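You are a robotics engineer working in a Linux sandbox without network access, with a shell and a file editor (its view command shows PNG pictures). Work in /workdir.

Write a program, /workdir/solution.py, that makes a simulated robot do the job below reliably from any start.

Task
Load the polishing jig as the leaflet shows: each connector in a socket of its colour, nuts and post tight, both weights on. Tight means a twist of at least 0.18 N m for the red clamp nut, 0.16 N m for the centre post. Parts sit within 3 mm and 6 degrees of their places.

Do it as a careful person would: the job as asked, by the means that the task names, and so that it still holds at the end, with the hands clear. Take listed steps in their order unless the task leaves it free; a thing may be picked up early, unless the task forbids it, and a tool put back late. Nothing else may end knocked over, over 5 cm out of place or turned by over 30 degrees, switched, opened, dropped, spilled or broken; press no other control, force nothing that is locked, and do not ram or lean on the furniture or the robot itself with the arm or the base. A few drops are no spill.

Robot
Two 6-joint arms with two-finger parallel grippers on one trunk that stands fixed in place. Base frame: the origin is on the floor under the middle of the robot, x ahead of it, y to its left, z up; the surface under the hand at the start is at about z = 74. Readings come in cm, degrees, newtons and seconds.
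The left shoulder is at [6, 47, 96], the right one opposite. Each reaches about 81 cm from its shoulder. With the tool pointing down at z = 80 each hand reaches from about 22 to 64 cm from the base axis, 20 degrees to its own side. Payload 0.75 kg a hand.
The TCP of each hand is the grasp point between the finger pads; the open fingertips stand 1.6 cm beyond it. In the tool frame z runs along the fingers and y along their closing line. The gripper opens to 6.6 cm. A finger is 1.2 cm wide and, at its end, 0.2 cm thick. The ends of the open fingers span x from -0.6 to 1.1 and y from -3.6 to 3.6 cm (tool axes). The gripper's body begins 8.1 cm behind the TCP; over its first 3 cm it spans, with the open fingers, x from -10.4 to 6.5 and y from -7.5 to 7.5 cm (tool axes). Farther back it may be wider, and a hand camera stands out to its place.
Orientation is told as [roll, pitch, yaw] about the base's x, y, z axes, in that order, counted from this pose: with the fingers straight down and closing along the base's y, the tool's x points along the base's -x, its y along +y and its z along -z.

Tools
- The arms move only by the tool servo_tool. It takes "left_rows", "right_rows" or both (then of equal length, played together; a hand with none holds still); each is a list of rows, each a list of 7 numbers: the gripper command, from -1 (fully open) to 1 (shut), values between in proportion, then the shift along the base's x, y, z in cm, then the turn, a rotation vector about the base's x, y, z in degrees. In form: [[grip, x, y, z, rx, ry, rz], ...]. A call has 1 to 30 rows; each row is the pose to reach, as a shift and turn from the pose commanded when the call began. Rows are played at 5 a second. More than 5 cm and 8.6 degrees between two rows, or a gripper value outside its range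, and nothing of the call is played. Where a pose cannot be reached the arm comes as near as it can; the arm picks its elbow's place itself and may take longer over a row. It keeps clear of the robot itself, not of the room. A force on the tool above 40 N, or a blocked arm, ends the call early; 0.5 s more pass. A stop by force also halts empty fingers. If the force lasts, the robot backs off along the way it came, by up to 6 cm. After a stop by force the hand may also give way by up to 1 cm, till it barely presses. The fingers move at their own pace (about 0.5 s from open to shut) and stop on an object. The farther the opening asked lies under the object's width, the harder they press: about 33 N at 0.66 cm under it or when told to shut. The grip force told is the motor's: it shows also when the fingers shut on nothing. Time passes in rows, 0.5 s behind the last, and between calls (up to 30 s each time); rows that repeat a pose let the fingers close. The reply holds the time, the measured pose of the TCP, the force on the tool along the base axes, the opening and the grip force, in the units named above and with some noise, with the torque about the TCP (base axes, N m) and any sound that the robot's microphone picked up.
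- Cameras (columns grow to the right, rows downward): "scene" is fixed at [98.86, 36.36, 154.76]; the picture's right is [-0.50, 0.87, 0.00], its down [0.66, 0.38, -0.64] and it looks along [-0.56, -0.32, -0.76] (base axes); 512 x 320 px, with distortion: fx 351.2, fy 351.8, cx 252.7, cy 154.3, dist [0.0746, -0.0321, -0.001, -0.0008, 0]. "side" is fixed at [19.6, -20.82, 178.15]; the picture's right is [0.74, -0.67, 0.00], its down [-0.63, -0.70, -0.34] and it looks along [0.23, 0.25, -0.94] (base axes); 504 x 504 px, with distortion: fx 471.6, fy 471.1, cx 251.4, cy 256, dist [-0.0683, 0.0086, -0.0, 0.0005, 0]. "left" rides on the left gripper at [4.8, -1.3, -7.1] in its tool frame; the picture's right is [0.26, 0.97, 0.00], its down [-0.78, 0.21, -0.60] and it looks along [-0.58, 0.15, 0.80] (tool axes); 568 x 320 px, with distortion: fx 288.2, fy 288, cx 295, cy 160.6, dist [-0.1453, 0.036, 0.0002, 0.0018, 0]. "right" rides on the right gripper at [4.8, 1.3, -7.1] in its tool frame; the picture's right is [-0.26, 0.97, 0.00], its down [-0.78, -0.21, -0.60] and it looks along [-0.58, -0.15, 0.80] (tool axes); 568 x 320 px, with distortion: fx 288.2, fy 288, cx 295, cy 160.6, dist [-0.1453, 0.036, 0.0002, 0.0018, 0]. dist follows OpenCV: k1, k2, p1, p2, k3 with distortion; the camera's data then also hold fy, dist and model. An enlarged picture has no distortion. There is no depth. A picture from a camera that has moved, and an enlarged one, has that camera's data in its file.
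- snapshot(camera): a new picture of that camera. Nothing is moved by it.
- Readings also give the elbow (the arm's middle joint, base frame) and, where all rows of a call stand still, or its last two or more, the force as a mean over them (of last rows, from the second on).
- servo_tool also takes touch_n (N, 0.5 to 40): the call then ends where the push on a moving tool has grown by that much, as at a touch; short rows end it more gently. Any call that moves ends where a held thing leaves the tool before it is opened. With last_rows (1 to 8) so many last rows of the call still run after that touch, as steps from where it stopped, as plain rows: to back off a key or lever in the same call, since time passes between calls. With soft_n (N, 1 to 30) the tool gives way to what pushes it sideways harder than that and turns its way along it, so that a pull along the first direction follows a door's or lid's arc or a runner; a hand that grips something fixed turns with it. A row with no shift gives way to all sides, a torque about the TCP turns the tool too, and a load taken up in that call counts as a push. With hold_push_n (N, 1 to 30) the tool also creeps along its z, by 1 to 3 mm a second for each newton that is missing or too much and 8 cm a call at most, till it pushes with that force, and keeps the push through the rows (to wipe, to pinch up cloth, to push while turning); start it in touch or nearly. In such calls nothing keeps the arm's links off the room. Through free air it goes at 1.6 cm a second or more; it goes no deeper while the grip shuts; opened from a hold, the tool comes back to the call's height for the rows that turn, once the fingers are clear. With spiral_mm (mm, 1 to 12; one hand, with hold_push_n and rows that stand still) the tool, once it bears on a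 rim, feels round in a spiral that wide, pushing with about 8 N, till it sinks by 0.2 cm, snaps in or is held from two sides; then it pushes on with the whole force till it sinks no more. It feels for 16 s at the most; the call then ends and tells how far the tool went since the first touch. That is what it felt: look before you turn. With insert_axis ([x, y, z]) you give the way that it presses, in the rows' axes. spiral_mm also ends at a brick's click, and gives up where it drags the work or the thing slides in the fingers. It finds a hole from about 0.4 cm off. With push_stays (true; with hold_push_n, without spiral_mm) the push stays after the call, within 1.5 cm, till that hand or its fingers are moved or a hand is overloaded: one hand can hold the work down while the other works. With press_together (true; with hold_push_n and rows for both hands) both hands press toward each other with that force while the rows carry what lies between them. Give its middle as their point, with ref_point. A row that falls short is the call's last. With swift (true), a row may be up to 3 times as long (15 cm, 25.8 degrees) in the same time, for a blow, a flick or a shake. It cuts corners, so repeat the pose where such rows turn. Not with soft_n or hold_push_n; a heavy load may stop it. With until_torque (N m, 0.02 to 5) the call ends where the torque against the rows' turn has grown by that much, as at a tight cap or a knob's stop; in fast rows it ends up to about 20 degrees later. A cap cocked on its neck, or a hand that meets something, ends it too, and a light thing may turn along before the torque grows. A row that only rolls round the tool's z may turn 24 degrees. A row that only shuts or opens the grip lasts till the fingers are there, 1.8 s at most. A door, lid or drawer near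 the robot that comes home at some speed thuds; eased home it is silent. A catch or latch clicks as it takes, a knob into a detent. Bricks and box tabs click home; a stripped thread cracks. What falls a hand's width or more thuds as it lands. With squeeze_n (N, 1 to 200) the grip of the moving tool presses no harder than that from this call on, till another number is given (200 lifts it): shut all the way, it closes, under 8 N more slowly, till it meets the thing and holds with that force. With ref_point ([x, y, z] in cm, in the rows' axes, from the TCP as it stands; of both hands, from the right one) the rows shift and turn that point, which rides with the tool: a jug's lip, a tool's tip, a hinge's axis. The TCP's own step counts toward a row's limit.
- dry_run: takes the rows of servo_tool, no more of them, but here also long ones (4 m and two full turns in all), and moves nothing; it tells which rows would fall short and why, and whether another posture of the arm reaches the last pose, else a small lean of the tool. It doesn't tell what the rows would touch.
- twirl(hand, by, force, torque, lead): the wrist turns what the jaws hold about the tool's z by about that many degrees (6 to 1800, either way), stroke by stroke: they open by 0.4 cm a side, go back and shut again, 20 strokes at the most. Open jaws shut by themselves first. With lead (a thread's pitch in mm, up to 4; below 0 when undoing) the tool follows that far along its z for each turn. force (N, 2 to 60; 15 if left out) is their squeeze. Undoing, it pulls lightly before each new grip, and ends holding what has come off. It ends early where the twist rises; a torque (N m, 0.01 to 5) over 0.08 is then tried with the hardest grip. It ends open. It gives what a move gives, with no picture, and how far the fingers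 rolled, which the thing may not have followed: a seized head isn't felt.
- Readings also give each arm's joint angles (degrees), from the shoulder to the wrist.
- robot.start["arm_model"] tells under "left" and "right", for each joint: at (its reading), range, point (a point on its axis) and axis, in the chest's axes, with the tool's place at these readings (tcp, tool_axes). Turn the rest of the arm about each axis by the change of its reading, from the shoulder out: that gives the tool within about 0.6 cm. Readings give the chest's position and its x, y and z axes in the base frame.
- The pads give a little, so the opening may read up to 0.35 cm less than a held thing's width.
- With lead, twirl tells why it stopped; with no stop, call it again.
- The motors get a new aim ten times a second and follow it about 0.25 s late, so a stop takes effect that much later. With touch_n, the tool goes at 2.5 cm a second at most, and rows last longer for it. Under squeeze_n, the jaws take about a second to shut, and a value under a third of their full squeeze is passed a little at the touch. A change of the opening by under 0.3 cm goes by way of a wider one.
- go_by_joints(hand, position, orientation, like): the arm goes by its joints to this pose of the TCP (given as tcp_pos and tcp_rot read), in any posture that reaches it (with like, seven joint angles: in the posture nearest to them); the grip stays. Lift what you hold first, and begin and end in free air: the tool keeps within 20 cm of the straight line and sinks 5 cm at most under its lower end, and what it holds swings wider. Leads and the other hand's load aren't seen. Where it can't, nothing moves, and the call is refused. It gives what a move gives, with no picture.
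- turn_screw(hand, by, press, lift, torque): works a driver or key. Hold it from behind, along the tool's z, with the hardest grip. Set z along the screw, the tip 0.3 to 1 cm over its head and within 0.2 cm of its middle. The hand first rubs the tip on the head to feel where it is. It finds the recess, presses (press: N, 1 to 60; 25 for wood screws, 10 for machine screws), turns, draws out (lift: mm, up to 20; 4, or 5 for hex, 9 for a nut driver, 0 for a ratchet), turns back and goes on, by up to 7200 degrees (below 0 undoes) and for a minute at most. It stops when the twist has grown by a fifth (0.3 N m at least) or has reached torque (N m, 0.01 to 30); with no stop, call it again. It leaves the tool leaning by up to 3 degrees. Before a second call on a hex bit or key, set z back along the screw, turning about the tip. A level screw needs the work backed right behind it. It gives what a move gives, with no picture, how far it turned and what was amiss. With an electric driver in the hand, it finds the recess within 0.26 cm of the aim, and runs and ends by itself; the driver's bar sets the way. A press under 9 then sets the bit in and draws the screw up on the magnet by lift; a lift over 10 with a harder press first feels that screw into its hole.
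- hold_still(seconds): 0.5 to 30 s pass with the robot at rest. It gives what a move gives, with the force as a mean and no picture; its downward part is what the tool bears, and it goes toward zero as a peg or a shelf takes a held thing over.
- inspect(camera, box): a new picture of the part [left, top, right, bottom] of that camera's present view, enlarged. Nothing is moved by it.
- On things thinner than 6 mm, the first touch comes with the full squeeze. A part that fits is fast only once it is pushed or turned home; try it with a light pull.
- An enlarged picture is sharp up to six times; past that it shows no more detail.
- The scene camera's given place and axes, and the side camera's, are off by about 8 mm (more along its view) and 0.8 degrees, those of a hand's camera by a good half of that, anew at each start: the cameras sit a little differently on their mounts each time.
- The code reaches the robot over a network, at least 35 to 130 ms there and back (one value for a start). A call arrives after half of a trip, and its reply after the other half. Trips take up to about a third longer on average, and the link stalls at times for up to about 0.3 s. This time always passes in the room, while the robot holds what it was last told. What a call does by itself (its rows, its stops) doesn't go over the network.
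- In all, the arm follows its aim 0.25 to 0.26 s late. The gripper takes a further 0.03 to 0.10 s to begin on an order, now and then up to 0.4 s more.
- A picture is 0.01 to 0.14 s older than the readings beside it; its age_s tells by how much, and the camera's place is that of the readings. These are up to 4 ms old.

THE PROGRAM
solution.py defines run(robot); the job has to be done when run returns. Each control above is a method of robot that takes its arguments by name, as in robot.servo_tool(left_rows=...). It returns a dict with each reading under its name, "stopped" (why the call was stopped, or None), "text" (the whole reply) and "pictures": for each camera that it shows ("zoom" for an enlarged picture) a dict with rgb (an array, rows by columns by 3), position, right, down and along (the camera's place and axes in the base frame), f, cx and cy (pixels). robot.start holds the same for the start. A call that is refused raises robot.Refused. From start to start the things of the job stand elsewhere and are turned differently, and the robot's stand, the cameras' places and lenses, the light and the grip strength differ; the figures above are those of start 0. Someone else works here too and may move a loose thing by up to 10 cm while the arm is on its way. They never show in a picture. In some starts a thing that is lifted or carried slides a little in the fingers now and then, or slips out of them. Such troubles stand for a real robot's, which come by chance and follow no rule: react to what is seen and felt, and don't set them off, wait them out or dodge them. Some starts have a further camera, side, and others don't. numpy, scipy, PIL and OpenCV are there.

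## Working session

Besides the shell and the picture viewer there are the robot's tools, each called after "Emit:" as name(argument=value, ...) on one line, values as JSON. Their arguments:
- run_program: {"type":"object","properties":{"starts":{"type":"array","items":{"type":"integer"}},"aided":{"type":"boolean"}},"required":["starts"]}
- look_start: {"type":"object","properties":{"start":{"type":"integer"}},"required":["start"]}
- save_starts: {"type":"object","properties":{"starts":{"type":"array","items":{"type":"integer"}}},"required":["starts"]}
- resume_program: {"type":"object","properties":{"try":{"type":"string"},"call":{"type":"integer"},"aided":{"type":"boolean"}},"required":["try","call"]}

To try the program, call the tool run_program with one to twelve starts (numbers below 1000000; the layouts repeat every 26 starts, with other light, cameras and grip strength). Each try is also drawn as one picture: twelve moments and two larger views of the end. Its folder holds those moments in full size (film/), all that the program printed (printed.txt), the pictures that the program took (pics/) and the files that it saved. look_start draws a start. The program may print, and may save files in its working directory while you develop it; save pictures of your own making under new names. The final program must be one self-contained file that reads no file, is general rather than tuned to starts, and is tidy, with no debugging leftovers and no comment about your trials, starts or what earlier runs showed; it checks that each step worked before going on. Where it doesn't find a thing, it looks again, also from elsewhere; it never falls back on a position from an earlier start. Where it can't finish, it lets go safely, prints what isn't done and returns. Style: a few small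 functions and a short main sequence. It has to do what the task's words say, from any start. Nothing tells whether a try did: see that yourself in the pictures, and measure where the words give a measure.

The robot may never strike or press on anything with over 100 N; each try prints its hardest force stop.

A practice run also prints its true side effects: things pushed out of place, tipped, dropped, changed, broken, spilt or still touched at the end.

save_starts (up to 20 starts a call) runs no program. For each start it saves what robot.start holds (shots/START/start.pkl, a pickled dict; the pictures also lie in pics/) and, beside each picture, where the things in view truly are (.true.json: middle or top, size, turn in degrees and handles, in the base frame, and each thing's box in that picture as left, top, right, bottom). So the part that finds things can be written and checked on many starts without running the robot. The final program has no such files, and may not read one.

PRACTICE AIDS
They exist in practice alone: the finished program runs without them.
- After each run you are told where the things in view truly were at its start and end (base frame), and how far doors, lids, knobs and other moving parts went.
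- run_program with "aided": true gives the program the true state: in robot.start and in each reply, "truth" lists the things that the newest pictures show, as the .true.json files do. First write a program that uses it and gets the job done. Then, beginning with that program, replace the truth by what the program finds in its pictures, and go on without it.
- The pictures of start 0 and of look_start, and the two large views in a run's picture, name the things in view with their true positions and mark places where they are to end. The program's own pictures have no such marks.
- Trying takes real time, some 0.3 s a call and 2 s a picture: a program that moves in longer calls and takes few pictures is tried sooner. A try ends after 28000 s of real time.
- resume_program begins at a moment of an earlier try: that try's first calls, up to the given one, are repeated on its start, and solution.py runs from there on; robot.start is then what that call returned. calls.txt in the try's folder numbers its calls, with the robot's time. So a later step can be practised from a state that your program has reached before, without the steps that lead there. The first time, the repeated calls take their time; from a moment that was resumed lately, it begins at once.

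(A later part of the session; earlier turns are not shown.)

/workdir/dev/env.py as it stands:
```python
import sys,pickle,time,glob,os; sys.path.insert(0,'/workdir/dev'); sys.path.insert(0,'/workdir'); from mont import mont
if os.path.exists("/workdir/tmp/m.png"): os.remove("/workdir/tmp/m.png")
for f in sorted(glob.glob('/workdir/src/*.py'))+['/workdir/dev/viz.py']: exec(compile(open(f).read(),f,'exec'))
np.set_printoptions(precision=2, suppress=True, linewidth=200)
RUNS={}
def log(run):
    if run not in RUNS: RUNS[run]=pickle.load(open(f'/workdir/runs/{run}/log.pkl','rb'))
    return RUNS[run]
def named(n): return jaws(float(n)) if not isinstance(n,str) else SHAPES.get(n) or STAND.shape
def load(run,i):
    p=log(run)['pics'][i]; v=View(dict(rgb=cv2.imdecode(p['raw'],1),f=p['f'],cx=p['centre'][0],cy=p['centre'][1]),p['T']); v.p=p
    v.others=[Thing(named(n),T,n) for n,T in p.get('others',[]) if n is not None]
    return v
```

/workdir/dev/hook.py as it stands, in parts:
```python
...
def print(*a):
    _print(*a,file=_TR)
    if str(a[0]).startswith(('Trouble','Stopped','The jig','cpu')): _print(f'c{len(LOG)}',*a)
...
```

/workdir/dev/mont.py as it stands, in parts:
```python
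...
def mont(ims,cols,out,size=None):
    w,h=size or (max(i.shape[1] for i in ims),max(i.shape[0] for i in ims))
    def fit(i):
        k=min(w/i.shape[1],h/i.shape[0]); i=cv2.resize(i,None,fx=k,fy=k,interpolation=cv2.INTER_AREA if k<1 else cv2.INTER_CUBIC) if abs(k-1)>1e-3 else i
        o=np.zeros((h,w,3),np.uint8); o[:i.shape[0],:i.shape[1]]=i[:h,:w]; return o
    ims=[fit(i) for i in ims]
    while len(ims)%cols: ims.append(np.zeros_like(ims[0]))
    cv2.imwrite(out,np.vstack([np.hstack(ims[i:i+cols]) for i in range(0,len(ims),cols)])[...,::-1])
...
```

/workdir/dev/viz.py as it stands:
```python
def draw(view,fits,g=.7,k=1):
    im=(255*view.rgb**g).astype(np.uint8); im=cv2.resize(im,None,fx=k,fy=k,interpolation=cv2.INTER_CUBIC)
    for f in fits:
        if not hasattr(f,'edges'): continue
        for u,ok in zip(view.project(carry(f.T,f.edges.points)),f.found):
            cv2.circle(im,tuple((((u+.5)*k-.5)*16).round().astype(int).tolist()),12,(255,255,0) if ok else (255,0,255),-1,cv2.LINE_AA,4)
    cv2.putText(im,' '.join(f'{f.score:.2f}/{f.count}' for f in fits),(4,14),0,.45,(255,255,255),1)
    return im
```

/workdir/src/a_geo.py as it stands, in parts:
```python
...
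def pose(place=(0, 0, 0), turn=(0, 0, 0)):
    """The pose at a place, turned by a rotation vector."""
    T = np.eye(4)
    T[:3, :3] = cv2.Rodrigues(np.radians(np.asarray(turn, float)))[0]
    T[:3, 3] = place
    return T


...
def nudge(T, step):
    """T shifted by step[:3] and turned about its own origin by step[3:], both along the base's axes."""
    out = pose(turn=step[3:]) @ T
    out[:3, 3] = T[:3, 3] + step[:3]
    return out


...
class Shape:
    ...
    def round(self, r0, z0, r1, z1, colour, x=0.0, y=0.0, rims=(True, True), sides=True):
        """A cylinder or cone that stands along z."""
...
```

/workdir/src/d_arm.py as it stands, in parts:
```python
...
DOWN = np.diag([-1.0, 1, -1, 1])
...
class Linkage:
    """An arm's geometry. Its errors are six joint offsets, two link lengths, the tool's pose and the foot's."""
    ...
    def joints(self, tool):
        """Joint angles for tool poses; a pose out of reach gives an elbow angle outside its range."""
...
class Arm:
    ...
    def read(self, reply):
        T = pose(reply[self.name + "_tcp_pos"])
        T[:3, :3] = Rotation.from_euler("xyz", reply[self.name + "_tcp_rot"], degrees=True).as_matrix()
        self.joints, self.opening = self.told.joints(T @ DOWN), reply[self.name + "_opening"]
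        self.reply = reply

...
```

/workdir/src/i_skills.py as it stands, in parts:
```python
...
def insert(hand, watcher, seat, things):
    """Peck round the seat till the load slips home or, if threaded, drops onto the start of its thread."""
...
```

```bash
cd /workdir; grep -v "^    #\|overview" runs/026_start0/trace.txt | cut -c1-170 | head -190
```

```text
> survey c36 ['leaflet']
> survey c41 ['rack']
> survey c52 ['nut rest', 'post rest', 'weight', 'nut', 'bar', 'post']
CHECKPOINT survey 116
== a blue connector c116
  < next_leg c116 cpu 17
> pick c116 left blue az15 sl30 [43.23 27.4  74.65] tilt 0
> insert c128 a blue connector az102
  < peck c143 [-0.07  0.   -0.59 -0.06  0.36 -0.25]
  < sink c146 [ 0.12 -0.15  0.01 -0.29  0.04 -0.19]
  < gauge c150 0.06
CHECKPOINT s1 150
== a blue connector c150
  < next_leg c150 cpu 19
> pick c150 left blue az15 sl25 [47.09 23.62 74.63] tilt 0
> insert c161 a blue connector az102
  < peck c170 [-0.09  0.02 -0.42 -0.01  0.05 -0.17]
  < sink c174 [ 0.04 -0.07  0.01 -0.24 -0.2   0.15]
  < gauge c178 0.02
CHECKPOINT s2 178
== a beige connector c178
  < next_leg c178 cpu 21
> pick c178 left beige az165 sl15 [47.37 30.84 74.63] tilt 0
> insert c190 a beige connector az-103
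  < peck c200 [-0.05  0.05 -0.24  0.26  0.23  0.16]
  < sink c203 [ 0.13 -0.13  0.13  0.01  0.04  0.1 ]
  < gauge c207 0.11
CHECKPOINT s3 207
== a beige connector c207
  < next_leg c207 cpu 22
> pick c207 left beige az150 sl15 [43.13 23.83 74.62] tilt 0
> insert c224 a beige connector az-120
  < peck c239 [-0.13  0.06 -0.52  0.54  0.11  0.13]
  < sink c242 [ 0.08 -0.12  0.11  0.44 -0.09  0.11]
  < gauge c246 0.07
CHECKPOINT s4 246
== a teal connector c246
  < next_leg c246 cpu 24
> pick c246 left teal az165 sl20 [43.44 31.01 74.71] tilt 0
> insert c258 a teal connector az-104
  < peck c270 [ 0.03  0.02 -0.13 -0.09  0.03  0.11]
  < sink c272 [ 0.24 -0.24  1.   -0.49 -0.29  0.17]
  < peck c278 [ 0.11 -0.15 -0.08  0.1   0.13 -0.18]
  < sink c280 [ 0.21 -0.21  1.    0.09  0.13 -0.19]
  < peck c292 [-0.09  0.02 -0.03  1.17  0.91 -0.21]
  < sink c294 [ 0.18 -0.11  1.03  0.79  0.31  0.15]
  < peck c309 [ 0.15 -0.27  0.1   0.11  0.03  0.29]
  < sink c311 [ 0.13 -0.21  1.19  0.44  0.    0.12]
  < peck c317 [ 0.04  0.03  0.02  0.08  0.18 -0.06]
  < sink c319 [ 0.19 -0.11  1.04  0.14  0.4  -0.03]
  < peck c330 [ 0.08  0.01  0.06  0.87  0.81 -0.31]
  < sink c332 [ 0.16 -0.1   1.18  0.74  0.8  -0.26]
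  < peck c345 [-0.04 -0.02  0.03  0.27  0.59  0.11]
  < sink c347 [ 0.23 -0.23  1.1   0.12 -0.06  0.18]
  < peck c354 [ 0.07 -0.18 -0.    0.35  0.4   0.02]
  < sink c356 [ 0.1  -0.21  1.08  0.3   0.32  0.13]
  < peck c364 [0.07 0.02 0.   0.25 0.09 0.19]
  < sink c366 [ 0.25 -0.1   1.03 -0.01 -0.09  0.14]
  < peck c381 [ 0.2  -0.07  0.35  0.14 -0.57  0.3 ]
  < sink c383 [ 0.21 -0.12  1.46  0.1  -0.29  0.26]
  < peck c389 [-0.03  0.01  0.07 -0.14 -0.04 -0.25]
  < sink c392 [ 0.07 -0.1   0.8  -0.32 -0.05 -0.15]
  < peck c406 [ 0.26 -0.23  0.33  0.43  0.36  0.11]
  < sink c408 [ 0.29 -0.22  1.44  0.5   0.32  0.06]
  < peck c418 [-0.09 -0.06 -0.44  0.67  0.18 -0.03]
  < sink c420 [ 0.06 -0.19  0.56  0.11 -0.23  0.37]
  < peck c426 [ 0.13 -0.04  0.1   0.21 -0.11 -0.12]
  < sink c428 [ 0.19 -0.09  1.19  0.04 -0.26 -0.07]
  < peck c439 [-0.02 -0.05  0.06  0.7   0.32  0.02]
  < sink c443 [ 0.12 -0.16  0.63  0.55  0.15  0.29]
  < peck c453 [-0.05 -0.15 -0.01  0.2   0.07 -0.08]
  < sink c455 [-0.03 -0.12  0.97  0.32  0.14  0.19]
  < peck c463 [-0.09 -0.13  0.01  0.47  0.62 -0.16]
  < sink c465 [-0.05 -0.17  1.11  0.35  0.55 -0.04]
  < peck c479 [-0.24 -0.06 -0.15  0.52  0.46  0.09]
  < sink c485 [-0.06 -0.24  0.01 -0.05 -0.42  0.08]
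  < gauge c489 0.03
CHECKPOINT s5 489
== a teal connector c489
  < next_leg c489 cpu 27
> pick c489 left teal az180 sl30 [47.4  27.21 74.65] tilt 0
> insert c506 a teal connector az-91
  < peck c519 [-0.   -0.03 -0.12 -0.43  0.01  0.39]
  < sink c523 [ 0.16 -0.12 -0.01 -0.4  -0.25  0.01]
  < gauge c527 0.14
CHECKPOINT s6 527
== the bar on the blue connectors c527
  < next_leg c527 cpu 28
> pick c527 left bar az180 sl35 [25.86 18.28 74.  ] tilt 0
> insert c543 the bar on the blue connectors az-123
  < peck c559 [-0.19  0.11 -0.6   0.77  0.81 -0.17]
  < sink c565 [ 0.07 -0.13  0.02  0.63 -0.01 -0.49]
  < gauge c569 0.03
CHECKPOINT s7 569
== the bar on the beige connectors c569
  < next_leg c569 cpu 29
> pick c569 left bar az180 sl20 [58.3  18.82 74.01] tilt 0
> insert c582 the bar on the beige connectors az-16
  < peck c592 [-0.09  0.21 -0.46  0.49 -0.63 -0.01]
  < sink c598 [ 0.09 -0.03 -0.02  0.09 -1.04 -0.07]
  < gauge c602 0.02
CHECKPOINT s8 602
== the bar on the teal connectors c602
  < next_leg c602 cpu 30
> pick c602 left bar az0 sl25 [61.14 34.03 74.02] tilt 0
> insert c611 the bar on the teal connectors az68
  < peck c621 [ 0.01 -0.03 -0.08  0.53  0.04  0.22]
  < sink c623 [ 0.16 -0.09  2.02  0.38 -0.11  0.78]
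  < peck c634 [-0.08  0.15 -0.58 -0.02  0.35 -0.08]
  < sink c641 [ 0.08 -0.15 -0.05 -0.38  0.08 -0.53]
  < gauge c645 0.02
CHECKPOINT s9 645
== the nut at the blue connectors c645
  < next_leg c645 cpu 32
> pick c646 right nut az345 sl45 [ 41.87 -34.35  73.98] tilt 0
  < next_leg c650 cpu 33
> pick c650 right nut az345 sl45 [ 42.17 -35.21  73.9 ] tilt 0
> insert c661 the nut at the blue connectors az93
  < peck c673 [-0.02  0.02  0.01 -0.13  0.38  0.29]
  < peck c687 [ 0.08  0.11 -0.06  0.43 -0.05 -0.14]
  orbit c688 to 30 [0.   0.13 0.08] 2.43 None
  < widest_arc c690 ('left', np.int64(40), np.int64(0), np.int64(-90))
  < gauge c699 0.53
  orbit c702 to -90 [ 0.04 -0.1   0.09] 2.43 None
  orbit c707 to -90 [ 0.09 -0.05  0.1 ] 2.43 None
  orbit c711 to -90 [ 0.04 -0.03  0.05] 2.43 None
  < gauge c715 0.44
  orbit c720 to -89 [ 0.09 -0.18  0.08] 2.43 None
  orbit c725 to -89 [ 0.08 -0.07  0.07] 2.43 None
  orbit c730 to -89 [ 0.06 -0.04  0.08] 2.43 None
  < gauge c734 0.37
  orbit c736 to -89 [ 0.04 -0.07  0.1 ] 2.43 None
  orbit c741 to -90 [ 0.02 -0.06  0.08] 2.43 None
  orbit c745 to -89 [ 0.09 -0.02  0.09] 2.43 None
  < gauge c749 0.28
  orbit c752 to -90 [-0.12 -0.11  0.07] 2.43 None
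  orbit c759 to -89 [ 0.16 -0.01  0.05] 2.43 None
  orbit c764 to -90 [ 0.1  -0.18  0.06] 2.43 None
  < gauge c768 0.19
  orbit c770 to -89 [-0.11 -0.08  0.07] 2.43 None
  orbit c774 to -90 [ 0.08 -0.02  0.06] 2.43 None
  orbit c780 to -90 [0.16 0.02 0.07] 2.43 None
  < gauge c784 0.13
  orbit c786 to -89 [ 0.1  -0.08  0.04] 2.43 None
  orbit c791 to -90 [-0.04 -0.13  0.02] 2.43 None
  orbit c797 to -89 [0.11 0.01 0.04] 2.43 None
  < gauge c801 0.05
  orbit c804 to -90 [ 0.06 -0.05  0.03] 2.43 None
  orbit c809 to -90 [-0.04 -0.08  0.43] 2.43 None
  orbit c814 to -90 [-0.02 -0.09  0.29] 2.43 None
  < gauge c818 0.01
  orbit c820 to -12 [-0.09 -0.07 -0.08] 2.43 stopped in row 3 (left hand): the torque grew by the amount asked; the commanded pose is now the measured one
  orbit c830 to -91 [-0.09 -0.06  0.07] 0.0 None
  orbit c840 to -91 [-0.02 -0.08  0.04] 0.0 None
  < gauge c844 -0.0
  orbit c852 to -13 [-0.27 -0.1  -0.11] 2.4 stopped in row 3 (left hand): the torque grew by the amount asked; the commanded pose is now the measured one
  orbit c862 to -11 [-0.04 -0.01 -0.09] 2.4 stopped in row 4 (left hand): the torque grew by the amount asked; the commanded pose is now the measured one
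  < gauge c866 0.02
CHECKPOINT s10 866
== the nut at the beige connectors c866
  < next_leg c866 cpu 37
> pick c867 right nut az255 sl35 [54.71 -9.74 73.98] tilt 0
> insert c882 the nut at the beige connectors az18
  < peck c897 [ 0.03 -0.03 -0.02 -1.02  0.61  0.4 ]
  < peck c902 [ 0.04  0.02  0.   -0.02  0.25 -0.28]
  < peck c907 [0.05 0.03 0.06 0.03 0.11 0.05]
  < peck c914 [ 0.08  0.04 -0.09 -0.31  0.14  0.15]
  < peck c919 [-0.05  0.04 -0.09 -0.18  0.27 -0.06]
  < peck c930 [ 0.02  0.03 -0.08 -0.45  0.3   0.04]
  < peck c942 [ 0.16  0.07 -0.12 -0.56  0.08 -0.16]
  < peck c954 [ 0.22  0.15  0.1  -0.89  0.23 -0.08]
  < peck c963 [ 0.04  0.02  0.18 -0.85  0.71  0.63]
  < peck c970 [ 0.    0.08 -0.06 -0.39  0.1   0.06]
  < peck c982 [-0.13 -0.01 -0.03  0.04  0.46  0.56]
  < peck c996 [0.12 0.06 0.02 0.09 0.57 0.04]
  < peck c1002 [ 0.09 -0.05 -0.02  0.04  0.16  0.  ]
  < peck c1013 [ 0.01 -0.   -0.07 -0.42  0.27  0.33]
  < peck c1019 [ 0.08  0.05 -0.01  0.41  0.06 -0.53]
  < peck c1028 [ 0.12 -0.03 -0.02 -0.47  0.05 -0.59]
  < peck c1038 [-0.01 -0.11  0.07  0.55 -0.13 -0.08]
  < peck c1050 [ 0.04  0.12 -0.01 -0.09 -0.24 -0.04]
  < peck c1059 [ 0.16  0.16 -0.03  0.52  0.05  0.16]
  < peck c1070 [-0.05  0.01 -0.03 -0.16  0.55  0.31]
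  < peck c1078 [-0.16  0.14 -0.1  -0.17  0.2   0.01]
  < peck c1086 [ 0.01 -0.12 -0.1  -0.15  0.21  0.03]
  < peck c1092 [ 0.08  0.15 -0.03  0.23  0.16 -0.17]
  < peck c1105 [-0.14  0.01  0.01 -0.4   0.39  0.32]
  < peck c1119 [ 0.03  0.09  0.05  2.32 -0.23  0.37]
Trouble with the nut at the beige connectors: the arm was stopped.
> survey c1123 ['nut']
```

```bash
cd /workdir && cat > dev/calls.py <<'E'
exec(open('/workdir/dev/env.py').read())
run,a,b=sys.argv[1],int(sys.argv[2]),int(sys.argv[3]); L=log(run)['log']
def rd(o,n):
    T=pose(o[n+'_tcp_pos']); T[:3,:3]=Rotation.from_euler('xyz',o[n+'_tcp_rot'],degrees=True).as_matrix(); return T@DOWN
aim={}
for i,c in enumerate(L[:b]):
    kw,o=c['kw'],c['o']
    if c['call']=='go_by_joints':
        T=pose(kw['position']); T[:3,:3]=Rotation.from_euler('xyz',kw['orientation'],degrees=True).as_matrix(); aim[kw['hand']]=T@DOWN
    for n in('left','right'):
        if n+'_rows' in kw:
            r=np.array(kw[n+'_rows']); aim[n]=nudge(aim[n],r[-1,1:]) if not o['stopped'] else rd(o,n); K=Linkage(1 if n=='right' else -1); q=K.joints(rd(o,n))
            if i+1>=a: print(i+1,n[0],len(r),f'{o["time_s"]:.1f} g{r[-1,0]:.1f}',np.array(o[n+'_tcp_pos']),'q',q.round(2),'lead',K.joints(aim[n])-q,'F',np.round(o[n+'_ft_force']).astype(int),o[n+'_opening'],(o['stopped'] or '')[:60],*[l for l in o['text'].split('\n') if ':' not in l or 'short' in l])
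    if i+1>=a and c['call']=='inspect': print(i+1,'pic')
E
python3 dev/calls.py 026_start0 806 832; python3 dev/calls.py 026_start0 270 312; for s in 0 1 3; do ls -l --time-style=+%T runs/026_start$s/state_* | awk '{print $6,$7}' | sort | sed 's/runs.*state_//' | tr '\n' ' '; echo; done
```

```text
806 l 19 1203.2 g-0.2 [53.81  0.59 83.31] q [ 52.81  57.28  50.28 -41.11  49.84  72.53] lead [ 0.12 -0.12 -1.05 -0.35  0.14  0.51] F [-5  7  0] 3.84 
807 l 3 1204.5 g-0.2 [53.88  0.74 83.35] q [ 52.8   57.28  50.29 -41.54  50.14  73.24] lead [ 0.05 -1.47 -0.52 -0.44 -0.32  0.17] F [-2  1 -1] 3.84 
808 l 2 1205.7 g1.0 [53.88  0.74 83.36] q [ 52.82  57.25  50.38 -41.71  50.08  73.38] lead [ 0.03 -1.44 -0.61 -0.28 -0.26  0.02] F [ 3 -6  0] 2.43 
809 l 21 1210.5 g1.0 [54.73  1.84 82.84] q [ 34.07  59.09  46.81  39.04  53.48 -71.92] lead [-0.29  0.07 -1.35  0.27  0.28 -1.23] F [-9  6  2] 2.43 
810 l 2 1211.8 g-0.2 [54.78  1.78 82.78] q [ 34.06  59.45  46.22  39.02  53.75 -72.87] lead [-0.28 -0.29 -0.76  0.29  0.01 -0.27] F [1 0 1] 3.84 
811 l 18 1216.0 g-0.2 [53.78  0.58 83.3 ] q [ 52.81  57.23  50.35 -40.98  49.79  72.61] lead [ 0.12 -0.05 -1.12 -0.5   0.17  0.45] F [-5  7  1] 3.84 
812 l 3 1217.2 g-0.2 [53.95  0.69 83.46] q [ 52.79  57.29  50.15 -41.69  50.09  73.48] lead [ 0.05 -1.53 -0.3  -0.3  -0.33 -0.05] F [ 4 -6 -1] 3.84 
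813 l 2 1218.4 g1.0 [53.94  0.7  83.41] q [ 52.8   57.22  50.43 -41.91  49.84  73.66] lead [ 0.04 -1.46 -0.58 -0.08 -0.08 -0.23] F [ 5 -6  1] 2.43 
814 l 21 1225.6 g1.0 [54.69  1.75 82.96] q [ 34.09  58.88  47.18  39.59  53.18 -72.83] lead [-0.31  0.3  -1.71 -0.27  0.55 -0.33] F [-8  5  1] 2.43 
815 l 2 1226.8 g-0.2 [54.84  1.86 82.72] q [ 33.96  59.45  46.39  39.21  53.6  -72.83] lead [-0.18 -0.27 -0.92  0.11  0.13 -0.33] F [-6  4  0] 3.84 
816 l 18 1231.0 g-0.2 [53.76  0.66 83.22] q [ 52.77  56.99  51.03 -41.29  49.31  72.77] lead [ 0.16  0.21 -1.79 -0.2   0.61  0.3 ] F [-6  7  0] 3.84 
817 pic
818 pic
819 l 2 1232.6 g1.0 [53.78  0.64 83.27] q [ 52.9   57.18  50.7  -41.77  49.69  73.54] lead [ 0.03  0.02 -1.46  0.28  0.23 -0.47] F [-1  5  0] 2.43 
820 l 21 1234.1 g1.0 [53.65  0.85 83.34] q [ 50.73  52.11  60.37 -38.53  38.1   63.1 ] lead [0. 0. 0. 0. 0. 0.] F [-1  2 -4] 2.43 stopped in row 3 (left hand): the torque grew by the amount 
821 l 2 1235.3 g-0.2 [53.7   0.86 83.38] q [ 50.75  52.12  60.35 -38.92  38.11  63.64] lead [-0.02 -0.01  0.01  0.39 -0.   -0.53] F [-1  1  0] 3.93 
822 l 2 1236.3 g-0.2 [54.11  0.12 84.85] q [ 52.93  56.52  49.38 -41.56  49.88  72.95] lead [ 0.05  0.73 -0.27  0.09  0.13  0.12] F [-6  7  1] 3.93 
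823 l 1 1237.2 g-0.2 [54.11  0.13 84.75] q [ 53.12  57.11  48.46 -41.92  50.89  74.  ] lead [-0.15  0.48  0.42  0.73 -0.13 -0.76] F [-3  4  0] 3.93 
824 l 3 1238.5 g-0.2 [53.98  0.35 84.27] q [ 53.2   57.53  48.4  -42.02  51.6   73.75] lead [-0.05  0.77 -0.44  0.54  0.14 -0.5 ] F [-5  7  0] 3.93 
825 l 1 1239.3 g-0.2 [53.96  0.38 84.01] q [ 53.21  57.8   48.31 -42.05  51.65  73.73] lead [ 0.02  0.79 -0.42  0.25  0.23 -0.3 ] F [-5  6  2] 3.93 
826 l 1 1240.1 g-0.2 [53.95  0.47 83.72] q [ 53.22  58.14  48.15 -42.15  51.9   73.75] lead [ 0.02  0.69 -0.34  0.35  0.09 -0.32] F [-5  6  2] 3.93 
827 l 3 1241.3 g-0.2 [54.2   0.23 84.75] q [ 53.23  58.14  46.32 -41.7   53.07  73.16] lead [ 0.02 -1.14  1.34  0.09 -0.77  0.08] F [ 2 -2 -1] 3.93 
828 l 3 1242.5 g-0.2 [54.27  0.28 84.47] q [ 53.22  58.16  47.06 -42.62  52.25  73.66] lead [ 0.04 -1.16  1.36  0.13 -0.55  0.18] F [ 5 -6  0] 3.93 
829 l 2 1243.7 g1.0 [54.56  0.54 84.79] q [ 52.97  57.97  46.94 -42.87  52.52  73.66] lead [ 0.3  -0.98  1.48  0.38 -0.81  0.18] F [2 0 0] 0.0 
830 l 21 1248.5 g1.0 [55.18  1.32 84.31] q [ 33.73  60.26  42.34  39.94  56.46 -70.93] lead [ 0.11 -0.4   3.12 -0.58 -2.7  -2.2 ] F [-8  5  4] 0.0 
831 l 2 1249.7 g-0.2 [55.23  1.53 83.82] q [ 33.52  60.72  42.28  40.04  56.6  -71.21] lead [ 0.32 -0.87  3.18 -0.68 -2.84 -1.91] F [-4  3  1] 3.9 
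832 l 18 1254.0 g-0.2 [53.92  0.38 84.  ] q [ 52.99  56.82  50.31 -42.1   49.63  73.83] lead [-0.    1.11 -1.19  0.63  0.44 -0.76] F [-5  7  1] 3.9 
270 l 1 469.9 g1.0 [47.17 -1.21 82.3 ] q [50.2  51.53 56.5  -2.91 49.4   9.09] lead [ 0.01  0.01 -0.69  0.28  0.18 -0.24] F [-2  4  2] 0.39 
271 l 1 470.7 g1.0 [47.18 -1.25 82.3 ] q [50.23 51.55 56.47 -2.97 49.31  8.98] lead [-0.02  0.07 -0.47  0.36 -0.42 -0.26] F [-2  4  5] 0.39 
272 l 1 471.5 g1.0 [47.35 -1.44 82.34] q [50.21 51.88 55.87 -2.93 49.18  9.19] lead [ 0.03  0.01  0.1   0.21 -0.45 -0.23] F [-6  8  6] 0.39 
273 l 3 472.7 g1.0 [47.26 -1.18 83.02] q [50.14 51.12 55.82 -2.94 50.6   9.01] lead [-0.02 -3.24  0.15  0.16  0.06 -0.19] F [ 3 -5 -2] 0.39 
274 l 2 473.7 g1.0 [47.22 -1.33 82.65] q [50.2  51.48 55.91 -2.75 49.92  8.69] lead [ 0.2  -0.41  0.01 -0.03 -0.02  0.15] F [-1  0  2] 0.39 
275 l 3 474.9 g1.0 [47.18 -1.23 82.6 ] q [50.25 51.72 55.39 -3.03 50.85  8.9 ] lead [-0.04 -1.87  0.02  0.3  -0.56 -0.24] F [-4  5 -1] 0.39 
276 l 1 475.8 g1.0 [47.19 -1.32 82.4 ] q [50.23 51.97 55.31 -2.79 50.54  8.75] lead [-0.02 -0.37  0.1   0.07 -0.25 -0.08] F [-6  6  4] 0.39 
277 l 1 476.6 g1.0 [47.22 -1.35 82.39] q [50.23 52.09 55.1  -2.79 50.63  8.74] lead [-0.02 -0.35  0.31  0.06 -0.34 -0.07] F [-4  4  5] 0.39 
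278 l 1 477.4 g1.0 [47.26 -1.39 82.35] q [50.23 52.13 55.17 -2.83 50.33  8.77] lead [-0.02 -0.25  0.24  0.11 -0.04 -0.1 ] F [ 0 -1  5] 0.39 
279 l 1 478.2 g1.0 [47.29 -1.41 82.33] q [50.22 52.23 55.   -2.83 50.39  8.75] lead [ 0.02 -0.06 -0.33 -0.17  0.24  0.33] F [-5  6  5] 0.39 
280 l 1 479.0 g1.0 [47.36 -1.45 82.33] q [50.19 52.43 54.62 -2.8  50.57  8.71] lead [ 0.04  0.09 -0.12  0.01  0.    0.31] F [0 0 6] 0.39 
281 l 3 480.2 g1.0 [47.27 -1.37 83.2 ] q [50.24 51.22 55.31 -2.91 50.8   8.89] lead [ 0.16 -3.35  0.65 -0.16 -0.18  0.27] F [ 6 -6 -2] 0.39 
282 l 2 481.2 g1.0 [47.25 -1.37 83.17] q [50.24 51.21 55.4  -2.87 50.72  8.77] lead [ 0.17 -3.01  0.75 -0.22 -0.93  0.42] F [ 6 -7 -1] 0.39 
283 l 3 482.4 g1.0 [47.12 -1.27 82.43] q [50.25 51.88 55.38 -2.76 50.76  8.74] lead [ 0.   -0.44 -0.49 -0.08  0.16  0.28] F [-1  0  2] 0.39 
284 l 3 483.6 g1.0 [47.35 -1.45 82.97] q [50.27 51.93 54.31 -3.06 51.41  8.91] lead [-0.01 -1.73  0.57  0.04 -0.98  0.2 ] F [ 2 -2  0] 0.39 
285 l 3 484.8 g1.0 [47.18 -1.24 82.47] q [50.26 52.36 54.21 -3.01 52.09  9.17] lead [ 0.02 -0.52 -0.4   0.23 -0.08  0.01] F [-4  5  1] 0.39 
286 l 3 486.1 g1.0 [47.31 -1.37 82.71] q [50.28 52.36 53.83 -3.13 52.08  9.33] lead [-0.   -1.72 -0.12  0.38 -0.45 -0.49] F [-3  4 -1] 0.39 
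287 l 3 487.3 g1.0 [47.28 -1.35 82.67] q [50.28 52.38 53.86 -3.12 52.14  9.33] lead [ 0.   -1.74 -0.53  0.33  0.38 -0.46] F [ 4 -6  0] 0.39 
288 l 1 488.1 g1.0 [47.27 -1.35 82.67] q [50.29 52.36 53.89 -3.12 52.12  9.34] lead [ 0.   -1.71 -0.53  0.32  0.37 -0.46] F [ 3 -3 -1] 0.39 
289 l 1 488.9 g1.0 [47.17 -1.27 82.57] q [50.3  52.41 53.9  -3.05 52.46  9.31] lead [-0.01 -0.34 -0.54  0.25  0.03 -0.43] F [ 2 -1  0] 0.39 
290 l 1 489.7 g1.0 [47.15 -1.26 82.54] q [50.3  52.45 53.84 -3.03 52.57  9.3 ] lead [-0.01 -0.25 -0.49  0.23 -0.08 -0.43] F [ 1 -1  2] 0.39 
291 l 1 490.6 g1.0 [47.07 -1.24 82.4 ] q [50.31 52.6  53.75 -2.87 52.8   8.75] lead [-0.02 -0.27 -0.39  0.08 -0.31  0.12] F [-2  2  1] 0.39 
292 l 1 491.4 g1.0 [47.1  -1.28 82.38] q [50.32 52.6  53.84 -2.92 52.51  8.79] lead [-0.03 -0.13 -0.49  0.12 -0.02  0.08] F [-1  0  4] 0.39 
293 l 1 492.2 g1.0 [47.33 -1.37 82.42] q [50.33 52.65 53.85 -3.42 51.81  9.57] lead [ 0.   -0.12 -0.5   0.19 -0.07 -0.28] F [1 0 1] 0.39 
294 l 1 493.0 g1.0 [47.32 -1.38 82.35] q [50.32 52.7  53.89 -3.33 51.7   9.32] lead [ 0.02  0.07 -0.54  0.38  0.03 -0.29] F [-4  6  4] 0.39 
295 l 3 494.2 g1.0 [47.24 -1.31 83.3 ] q [50.31 51.15 55.19 -3.23 51.23  9.05] lead [ 0.09 -3.27  0.77  0.48 -0.99 -0.27] F [ 7 -6 -1] 0.39 
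296 pic
297 l 3 495.7 g1.0 [47.19 -1.28 82.87] q [49.78 47.96 63.86 -1.25 40.29  7.39] lead [-0.14 -2.99  0.19  0.35 -0.51 -0.4 ] F [ 6 -7 -3] 0.39 
298 l 3 496.9 g1.0 [47.03 -1.21 82.77] q [49.79 47.9  64.05 -0.94 40.53  7.28] lead [ 0.   -1.67 -0.69 -0.02  0.16 -0.21] F [-1  1 -1] 0.39 
299 l 1 497.7 g1.0 [47.16 -1.12 82.79] q [49.82 47.9  64.02 -1.75 40.53  7.73] lead [-0.01 -1.72 -0.47  0.45 -0.51 -0.5 ] F [-1  1  0] 0.39 
300 l 1 498.5 g1.0 [47.1  -1.18 82.84] q [49.91 47.88 63.97 -1.81 40.61  7.86] lead [-0.08 -1.69 -0.45  0.71 -0.57 -0.63] F [ 0  0 -1] 0.39 
301 l 3 499.7 g1.0 [47.13 -1.33 82.7 ] q [49.92 48.12 63.9  -1.58 40.11  7.86] lead [-0.   -0.39 -0.43  0.15 -0.25 -0.32] F [-3  3  2] 0.39 
302 l 3 500.9 g1.0 [47.16 -1.28 82.96] q [49.92 48.08 63.3  -1.79 41.18  7.84] lead [ 0.01 -1.67  0.1  -0.   -0.69 -0.04] F [-2  4 -1] 0.39 
303 l 3 502.2 g1.0 [47.12 -1.34 82.53] q [49.97 48.6  63.1  -1.71 41.04  7.93] lead [-0.04 -0.57 -0.3   0.22 -0.4  -0.14] F [-4  6  1] 0.39 
304 l 1 503.0 g1.0 [47.11 -1.37 82.52] q [49.98 48.59 63.19 -1.66 40.86  7.99] lead [-0.05 -0.34 -0.39  0.18 -0.22 -0.2 ] F [-4  4  2] 0.39 
305 l 1 503.8 g1.0 [47.12 -1.38 82.52] q [49.94 48.61 63.15 -1.48 40.86  7.82] lead [-0.01 -0.23 -0.35 -0.   -0.23 -0.03] F [-5  4  3] 0.39 
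306 l 1 504.6 g1.0 [47.15 -1.4  82.49] q [49.93 48.71 63.01 -1.47 40.9   7.8 ] lead [ 0.   -0.19 -0.21 -0.01 -0.26 -0.01] F [-3  4  4] 0.39 
307 l 1 505.4 g1.0 [47.18 -1.43 82.49] q [49.93 48.75 62.96 -1.49 40.81  7.81] lead [-0.   -0.1  -0.16  0.01 -0.17 -0.02] F [-6  6  5] 0.39 
308 l 1 506.2 g1.0 [47.19 -1.44 82.49] q [49.95 48.79 62.9  -1.57 40.84  7.98] lead [-0.02  0.01 -0.1   0.09 -0.2  -0.19] F [-3  3  5] 0.39 
309 l 1 507.0 g1.0 [47.24 -1.48 82.49] q [49.91 48.81 62.92 -1.44 40.58  7.83] lead [ 0.03  0.12 -0.12 -0.05  0.06 -0.04] F [0 2 6] 0.39 
310 l 1 507.8 g1.0 [47.21 -1.43 82.49] q [49.94 48.86 62.71 -1.64 41.07  7.76] lead [-0.03 -0.3  -0.29 -0.08  0.17 -0.24] F [-2  2  5] 0.39 
311 l 1 508.6 g1.0 [47.22 -1.44 82.48] q [49.95 48.85 62.79 -1.66 40.9   7.77] lead [ 0.01  0.05 -0.58 -0.18  0.36  0.25] F [ 1 -2  6] 0.39 
312 l 3 509.9 g1.0 [47.07 -1.25 83.38] q [49.9  47.25 64.21 -1.5  40.56  7.68] lead [-0.31 -2.84  0.11  0.63 -0.53 -0.76] F [ 5 -6 -2] 0.39 
21:16:16 survey.pkl 21:17:13 s1.pkl 21:17:57 s2.pkl 21:18:43 s3.pkl 21:19:42 s4.pkl 21:24:37 s5.pkl 21:25:28 s6.pkl 21:26:32 s7.pkl 21:27:28 s8.pkl 21:28:38 s9.pkl 21:37:43 s10.pkl 
21:16:50 survey.pkl 21:17:33 s1.pkl 21:18:12 s2.pkl 
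21:16:39 survey.pkl 21:18:03 s1.pkl 21:18:46 s2.pkl 21:19:41 s3.pkl 21:20:37 s4.pkl 
```

```bash
cd /workdir && awk '/== a teal connector c246/,/CHECKPOINT s5/' runs/026_start0/trace.txt | grep "#" | cut -c1-120; awk '/== a beige connector/,/Trouble/' runs/026_start1/trace.txt | head -40 | cut -c1-120;  awk '/== a teal connector/,/Trouble/' runs/026_start3/trace.txt | head -30 | cut -c1-120
```

```text
    #116 c250 rack 0.93/601 [ 0.1  -0.08 -0.03 -0.06  0.1   0.85]
    #117 c251 teal 0.91/192 [ 0.02 -0.05 -0.01 -0.75  0.07  1.16]
    #118 c253 teal 0.88/190 [ 0.   -0.   -0.02 -0.25  0.04 -0.08]
    #119 c258 teal 0.86/188 [-0.02 -0.1   0.07 -0.58  0.06 -0.69]
    #120 c261 jig 0.96/645 [-0.03 -0.03 -0.03 -0.05  0.04 -0.03]
    #121 c263 jig 0.95/679 [ 0.03 -0.   -0.02  0.01  0.03  0.07]
    #122 c264 teal 0.79/179 [ 0.03  0.06  0.05  0.43 -0.3  -1.55]
    #123 c296 teal 0.63/180 [-0.2   0.28  0.1   4.73  2.53  0.72]
    #124 c334 teal 0.75/194 [-0.23  0.13  0.02  1.81  3.1  -3.88]
    #125 c368 teal 0.76/222 [-0.57  0.42  0.29  3.09  3.16 -7.38]
    #126 c410 teal 0.80/219 [-0.01  0.   -0.11  1.73  3.62  0.41]
    #127 c445 teal 0.90/217 [-0.2   0.12 -0.11  5.96 11.53 -1.57]
    #128 c488 jig 0.96/660 [-0.03 -0.03  0.01  0.03  0.06 -0.04]
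    #129 c489 teal 0.81/184 [ 0.05 -0.    0.03 -0.57 -1.13 -1.05]
== a beige connector c196
  < next_leg c196 cpu 25
> pick c196 left beige az165 sl15 [44.99 22.54 74.63] tilt 0
    #112 c199 rack 0.95/305 [ 0.12 -0.07  0.03  0.11  0.05  0.57]
    #113 c200 beige 0.84/207 [ 0.04  0.    0.01 -0.57 -0.07  1.12]
    #114 c202 beige 0.86/206 [ 0.02 -0.03 -0.   -0.32 -0.11  0.26]
    #115 c209 beige 0.90/132 [-0.08 -0.01  0.07 -0.49  1.61 -0.5 ]
> insert c209 a beige connector az-101
    #116 c212 jig 0.96/613 [ 0.05  0.03  0.01  0.03 -0.06  0.04]
    #117 c214 jig 0.97/505 [-0.02  0.01 -0.05  0.01  0.03 -0.06]
    #118 c215 beige 0.76/187 [-0.22 -0.05  0.45  2.67 -1.28 -8.65]
  < peck c226 [-0.16 -0.09 -0.46 -0.09 -0.26 -0.42]
  < sink c229 [-0.05 -0.22  0.49  0.18 -0.79 -0.22]
  < peck c242 [-0.01 -0.07 -0.34  0.31  0.06  0.04]
  < sink c245 [ 0.05 -0.16  0.54  0.4  -0.12  0.04]
  < peck c259 [-0.07 -0.06 -0.55  0.44  0.23  0.09]
  < sink c261 [ 0.03 -0.2   0.51  0.48  0.14 -0.03]
    #119 c263 beige 0.74/180 [-0.02  0.02  0.04  0.65 -0.22 -0.05]
  < peck c271 [-0.09 -0.02 -0.36 -0.14  0.31 -0.06]
  < sink c274 [-0.04 -0.1   0.54 -0.14  0.09 -0.18]
  < peck c288 [ 0.29 -0.3   0.55  0.28  0.32  0.1 ]
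  < sink c290 [ 0.24 -0.24  1.64  0.51  0.54  0.26]
  < peck c297 [-0.02 -0.03 -0.56  0.14 -0.01  0.18]
  < sink c299 [ 0.07 -0.18  0.52 -0.18 -0.27 -0.  ]
    #120 c301 beige 0.84/181 [-0.08  0.   -0.   -0.19  1.81 -0.33]
  < peck c314 [ 0.28 -0.21  0.48 -0.27  0.04 -0.19]
  < sink c316 [ 0.27 -0.2   1.58 -0.14  0.22 -0.05]
  < peck c330 [ 0.31 -0.22  0.47 -0.1   0.57  0.1 ]
  < sink c332 [ 0.26 -0.15  1.57  0.12  0.79  0.16]
  < peck c343 [-0.13  0.11 -0.63 -0.45 -0.42 -0.04]
  < sink c345 [ 0.   -0.1   0.44 -0.8  -0.82 -0.26]
    #121 c347 beige 0.44/181 [-0.18 -0.07  0.03 -1.61  3.85  1.05]
  < peck c355 [-0.16 -0.1  -0.66  0.45 -0.3  -0.17]
  < sink c357 [-0.1  -0.17  0.41  0.74 -1.06  0.02]
  < peck c369 [-0.04  0.01 -0.55 -0.78  0.2  -0.45]
  < sink c372 [ 0.07 -0.16  0.43 -0.72 -0.55 -0.42]
  < peck c383 [-0.11  0.06 -0.61 -0.86 -0.06 -0.11]
  < sink c385 [-0.04 -0.06  0.45 -1.16 -0.32 -0.29]
    #122 c387 beige 0.59/192 [ 0.07 -0.12  0.06 -2.15 -1.8   2.  ]
  < peck c399 [-0.09 -0.22 -0.61 -0.89 -1.34 -0.24]
== a teal connector c296
  < next_leg c296 cpu 29
> pick c296 left teal az165 sl30 [46.79 21.71 74.64] tilt 0
    #127 c300 rack 0.84/454 [ 0.51 -0.22  0.01 -0.01  0.02  3.24]
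    #128 c301 teal 0.93/189 [-0.02 -0.03 -0.03 -1.03 -0.22  1.4 ]
    #129 c303 teal 0.93/205 [ 0.   -0.01 -0.02 -0.21 -0.03 -0.07]
    #130 c311 teal 0.80/121 [ 0.09 -0.04  0.05 -0.41 -0.14 -1.66]
> insert c311 a teal connector az-85
    #131 c314 jig 0.93/614 [ 0.    0.   -0.01 -0.02  0.07 -0.  ]
    #132 c316 jig 0.92/540 [-0.01 -0.01 -0.    0.    0.01  0.01]
    #133 c317 teal 0.74/130 [-0.   -0.01 -0.13 -0.59 -0.08 -2.29]
  < peck c327 [ 0.15  0.03 -0.19  0.52  0.74 -0.17]
  < sink c329 [ 0.25 -0.07  0.89  0.19  0.76 -0.11]
  < peck c336 [ 0.07 -0.05 -0.07  0.19 -0.03 -0.41]
  < sink c338 [ 0.3  -0.21  0.98 -0.08  0.19 -0.07]
  < peck c344 [ 0.12 -0.06 -0.09  0.11  0.16 -0.1 ]
  < sink c346 [ 0.25 -0.21  0.96 -0.02  0.27 -0.07]
    #134 c348 teal 0.66/134 [-0.18  0.3   0.09  4.36  1.65  2.13]
  < peck c352 [ 0.2   0.01 -0.08  0.16 -0.09 -0.04]
  < sink c354 [ 0.32 -0.07  1.   -0.03 -0.06  0.06]
  < peck c366 [ 0.05  0.   -0.04  0.58  1.    0.19]
  < sink c368 [ 0.16 -0.1   1.03  0.55  0.67 -0.4 ]
  < peck c375 [ 0.06  0.01 -0.04  0.19  0.82  0.05]
  < sink c377 [ 0.26 -0.11  1.01  0.21  0.43 -0.39]
    #135 c379 teal 0.68/136 [-0.19  0.2   0.08  3.23  2.76 -0.74]
  < peck c389 [ 0.09 -0.12  0.07  0.47  0.78 -0.08]
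  < sink c391 [ 0.2  -0.06  1.12  0.93  0.67 -0.27]
  < peck c397 [ 0.07  0.05  0.03  0.01  0.01 -0.17]
  < sink c399 [ 0.26 -0.14  1.06 -0.6  -0.12 -0.17]
  < peck c411 [-0.03  0.05  0.06 -0.02  0.31 -0.5 ]
```

```bash
cd /workdir && cat > dev/show.py <<'E'
import sys,pickle,cv2,numpy as np; sys.path.insert(0,'/workdir/dev'); from mont import mont
ims=[]; args=sys.argv[1:]; cols=int(args.pop()) if args[-1].isdigit() else 4
for run,idx in zip(args[::2],args[1::2]):
    P=pickle.load(open(f'/workdir/runs/{run}/log.pkl','rb'))['pics']; ims+=[cv2.imdecode(P[i]['jpg'],1) for i in eval(idx) if i<len(P)]
w=min(568,1500//cols); mont(ims,cols,'/workdir/tmp/m.png',(w,int(w*.8)))
E
python3 dev/show.py 026_start0 '[119,122,123,124,125,127]' 026_start1 '[115,118,119]' 026_start3 '[130,133,134]' 4
```

```text
(no output)
```

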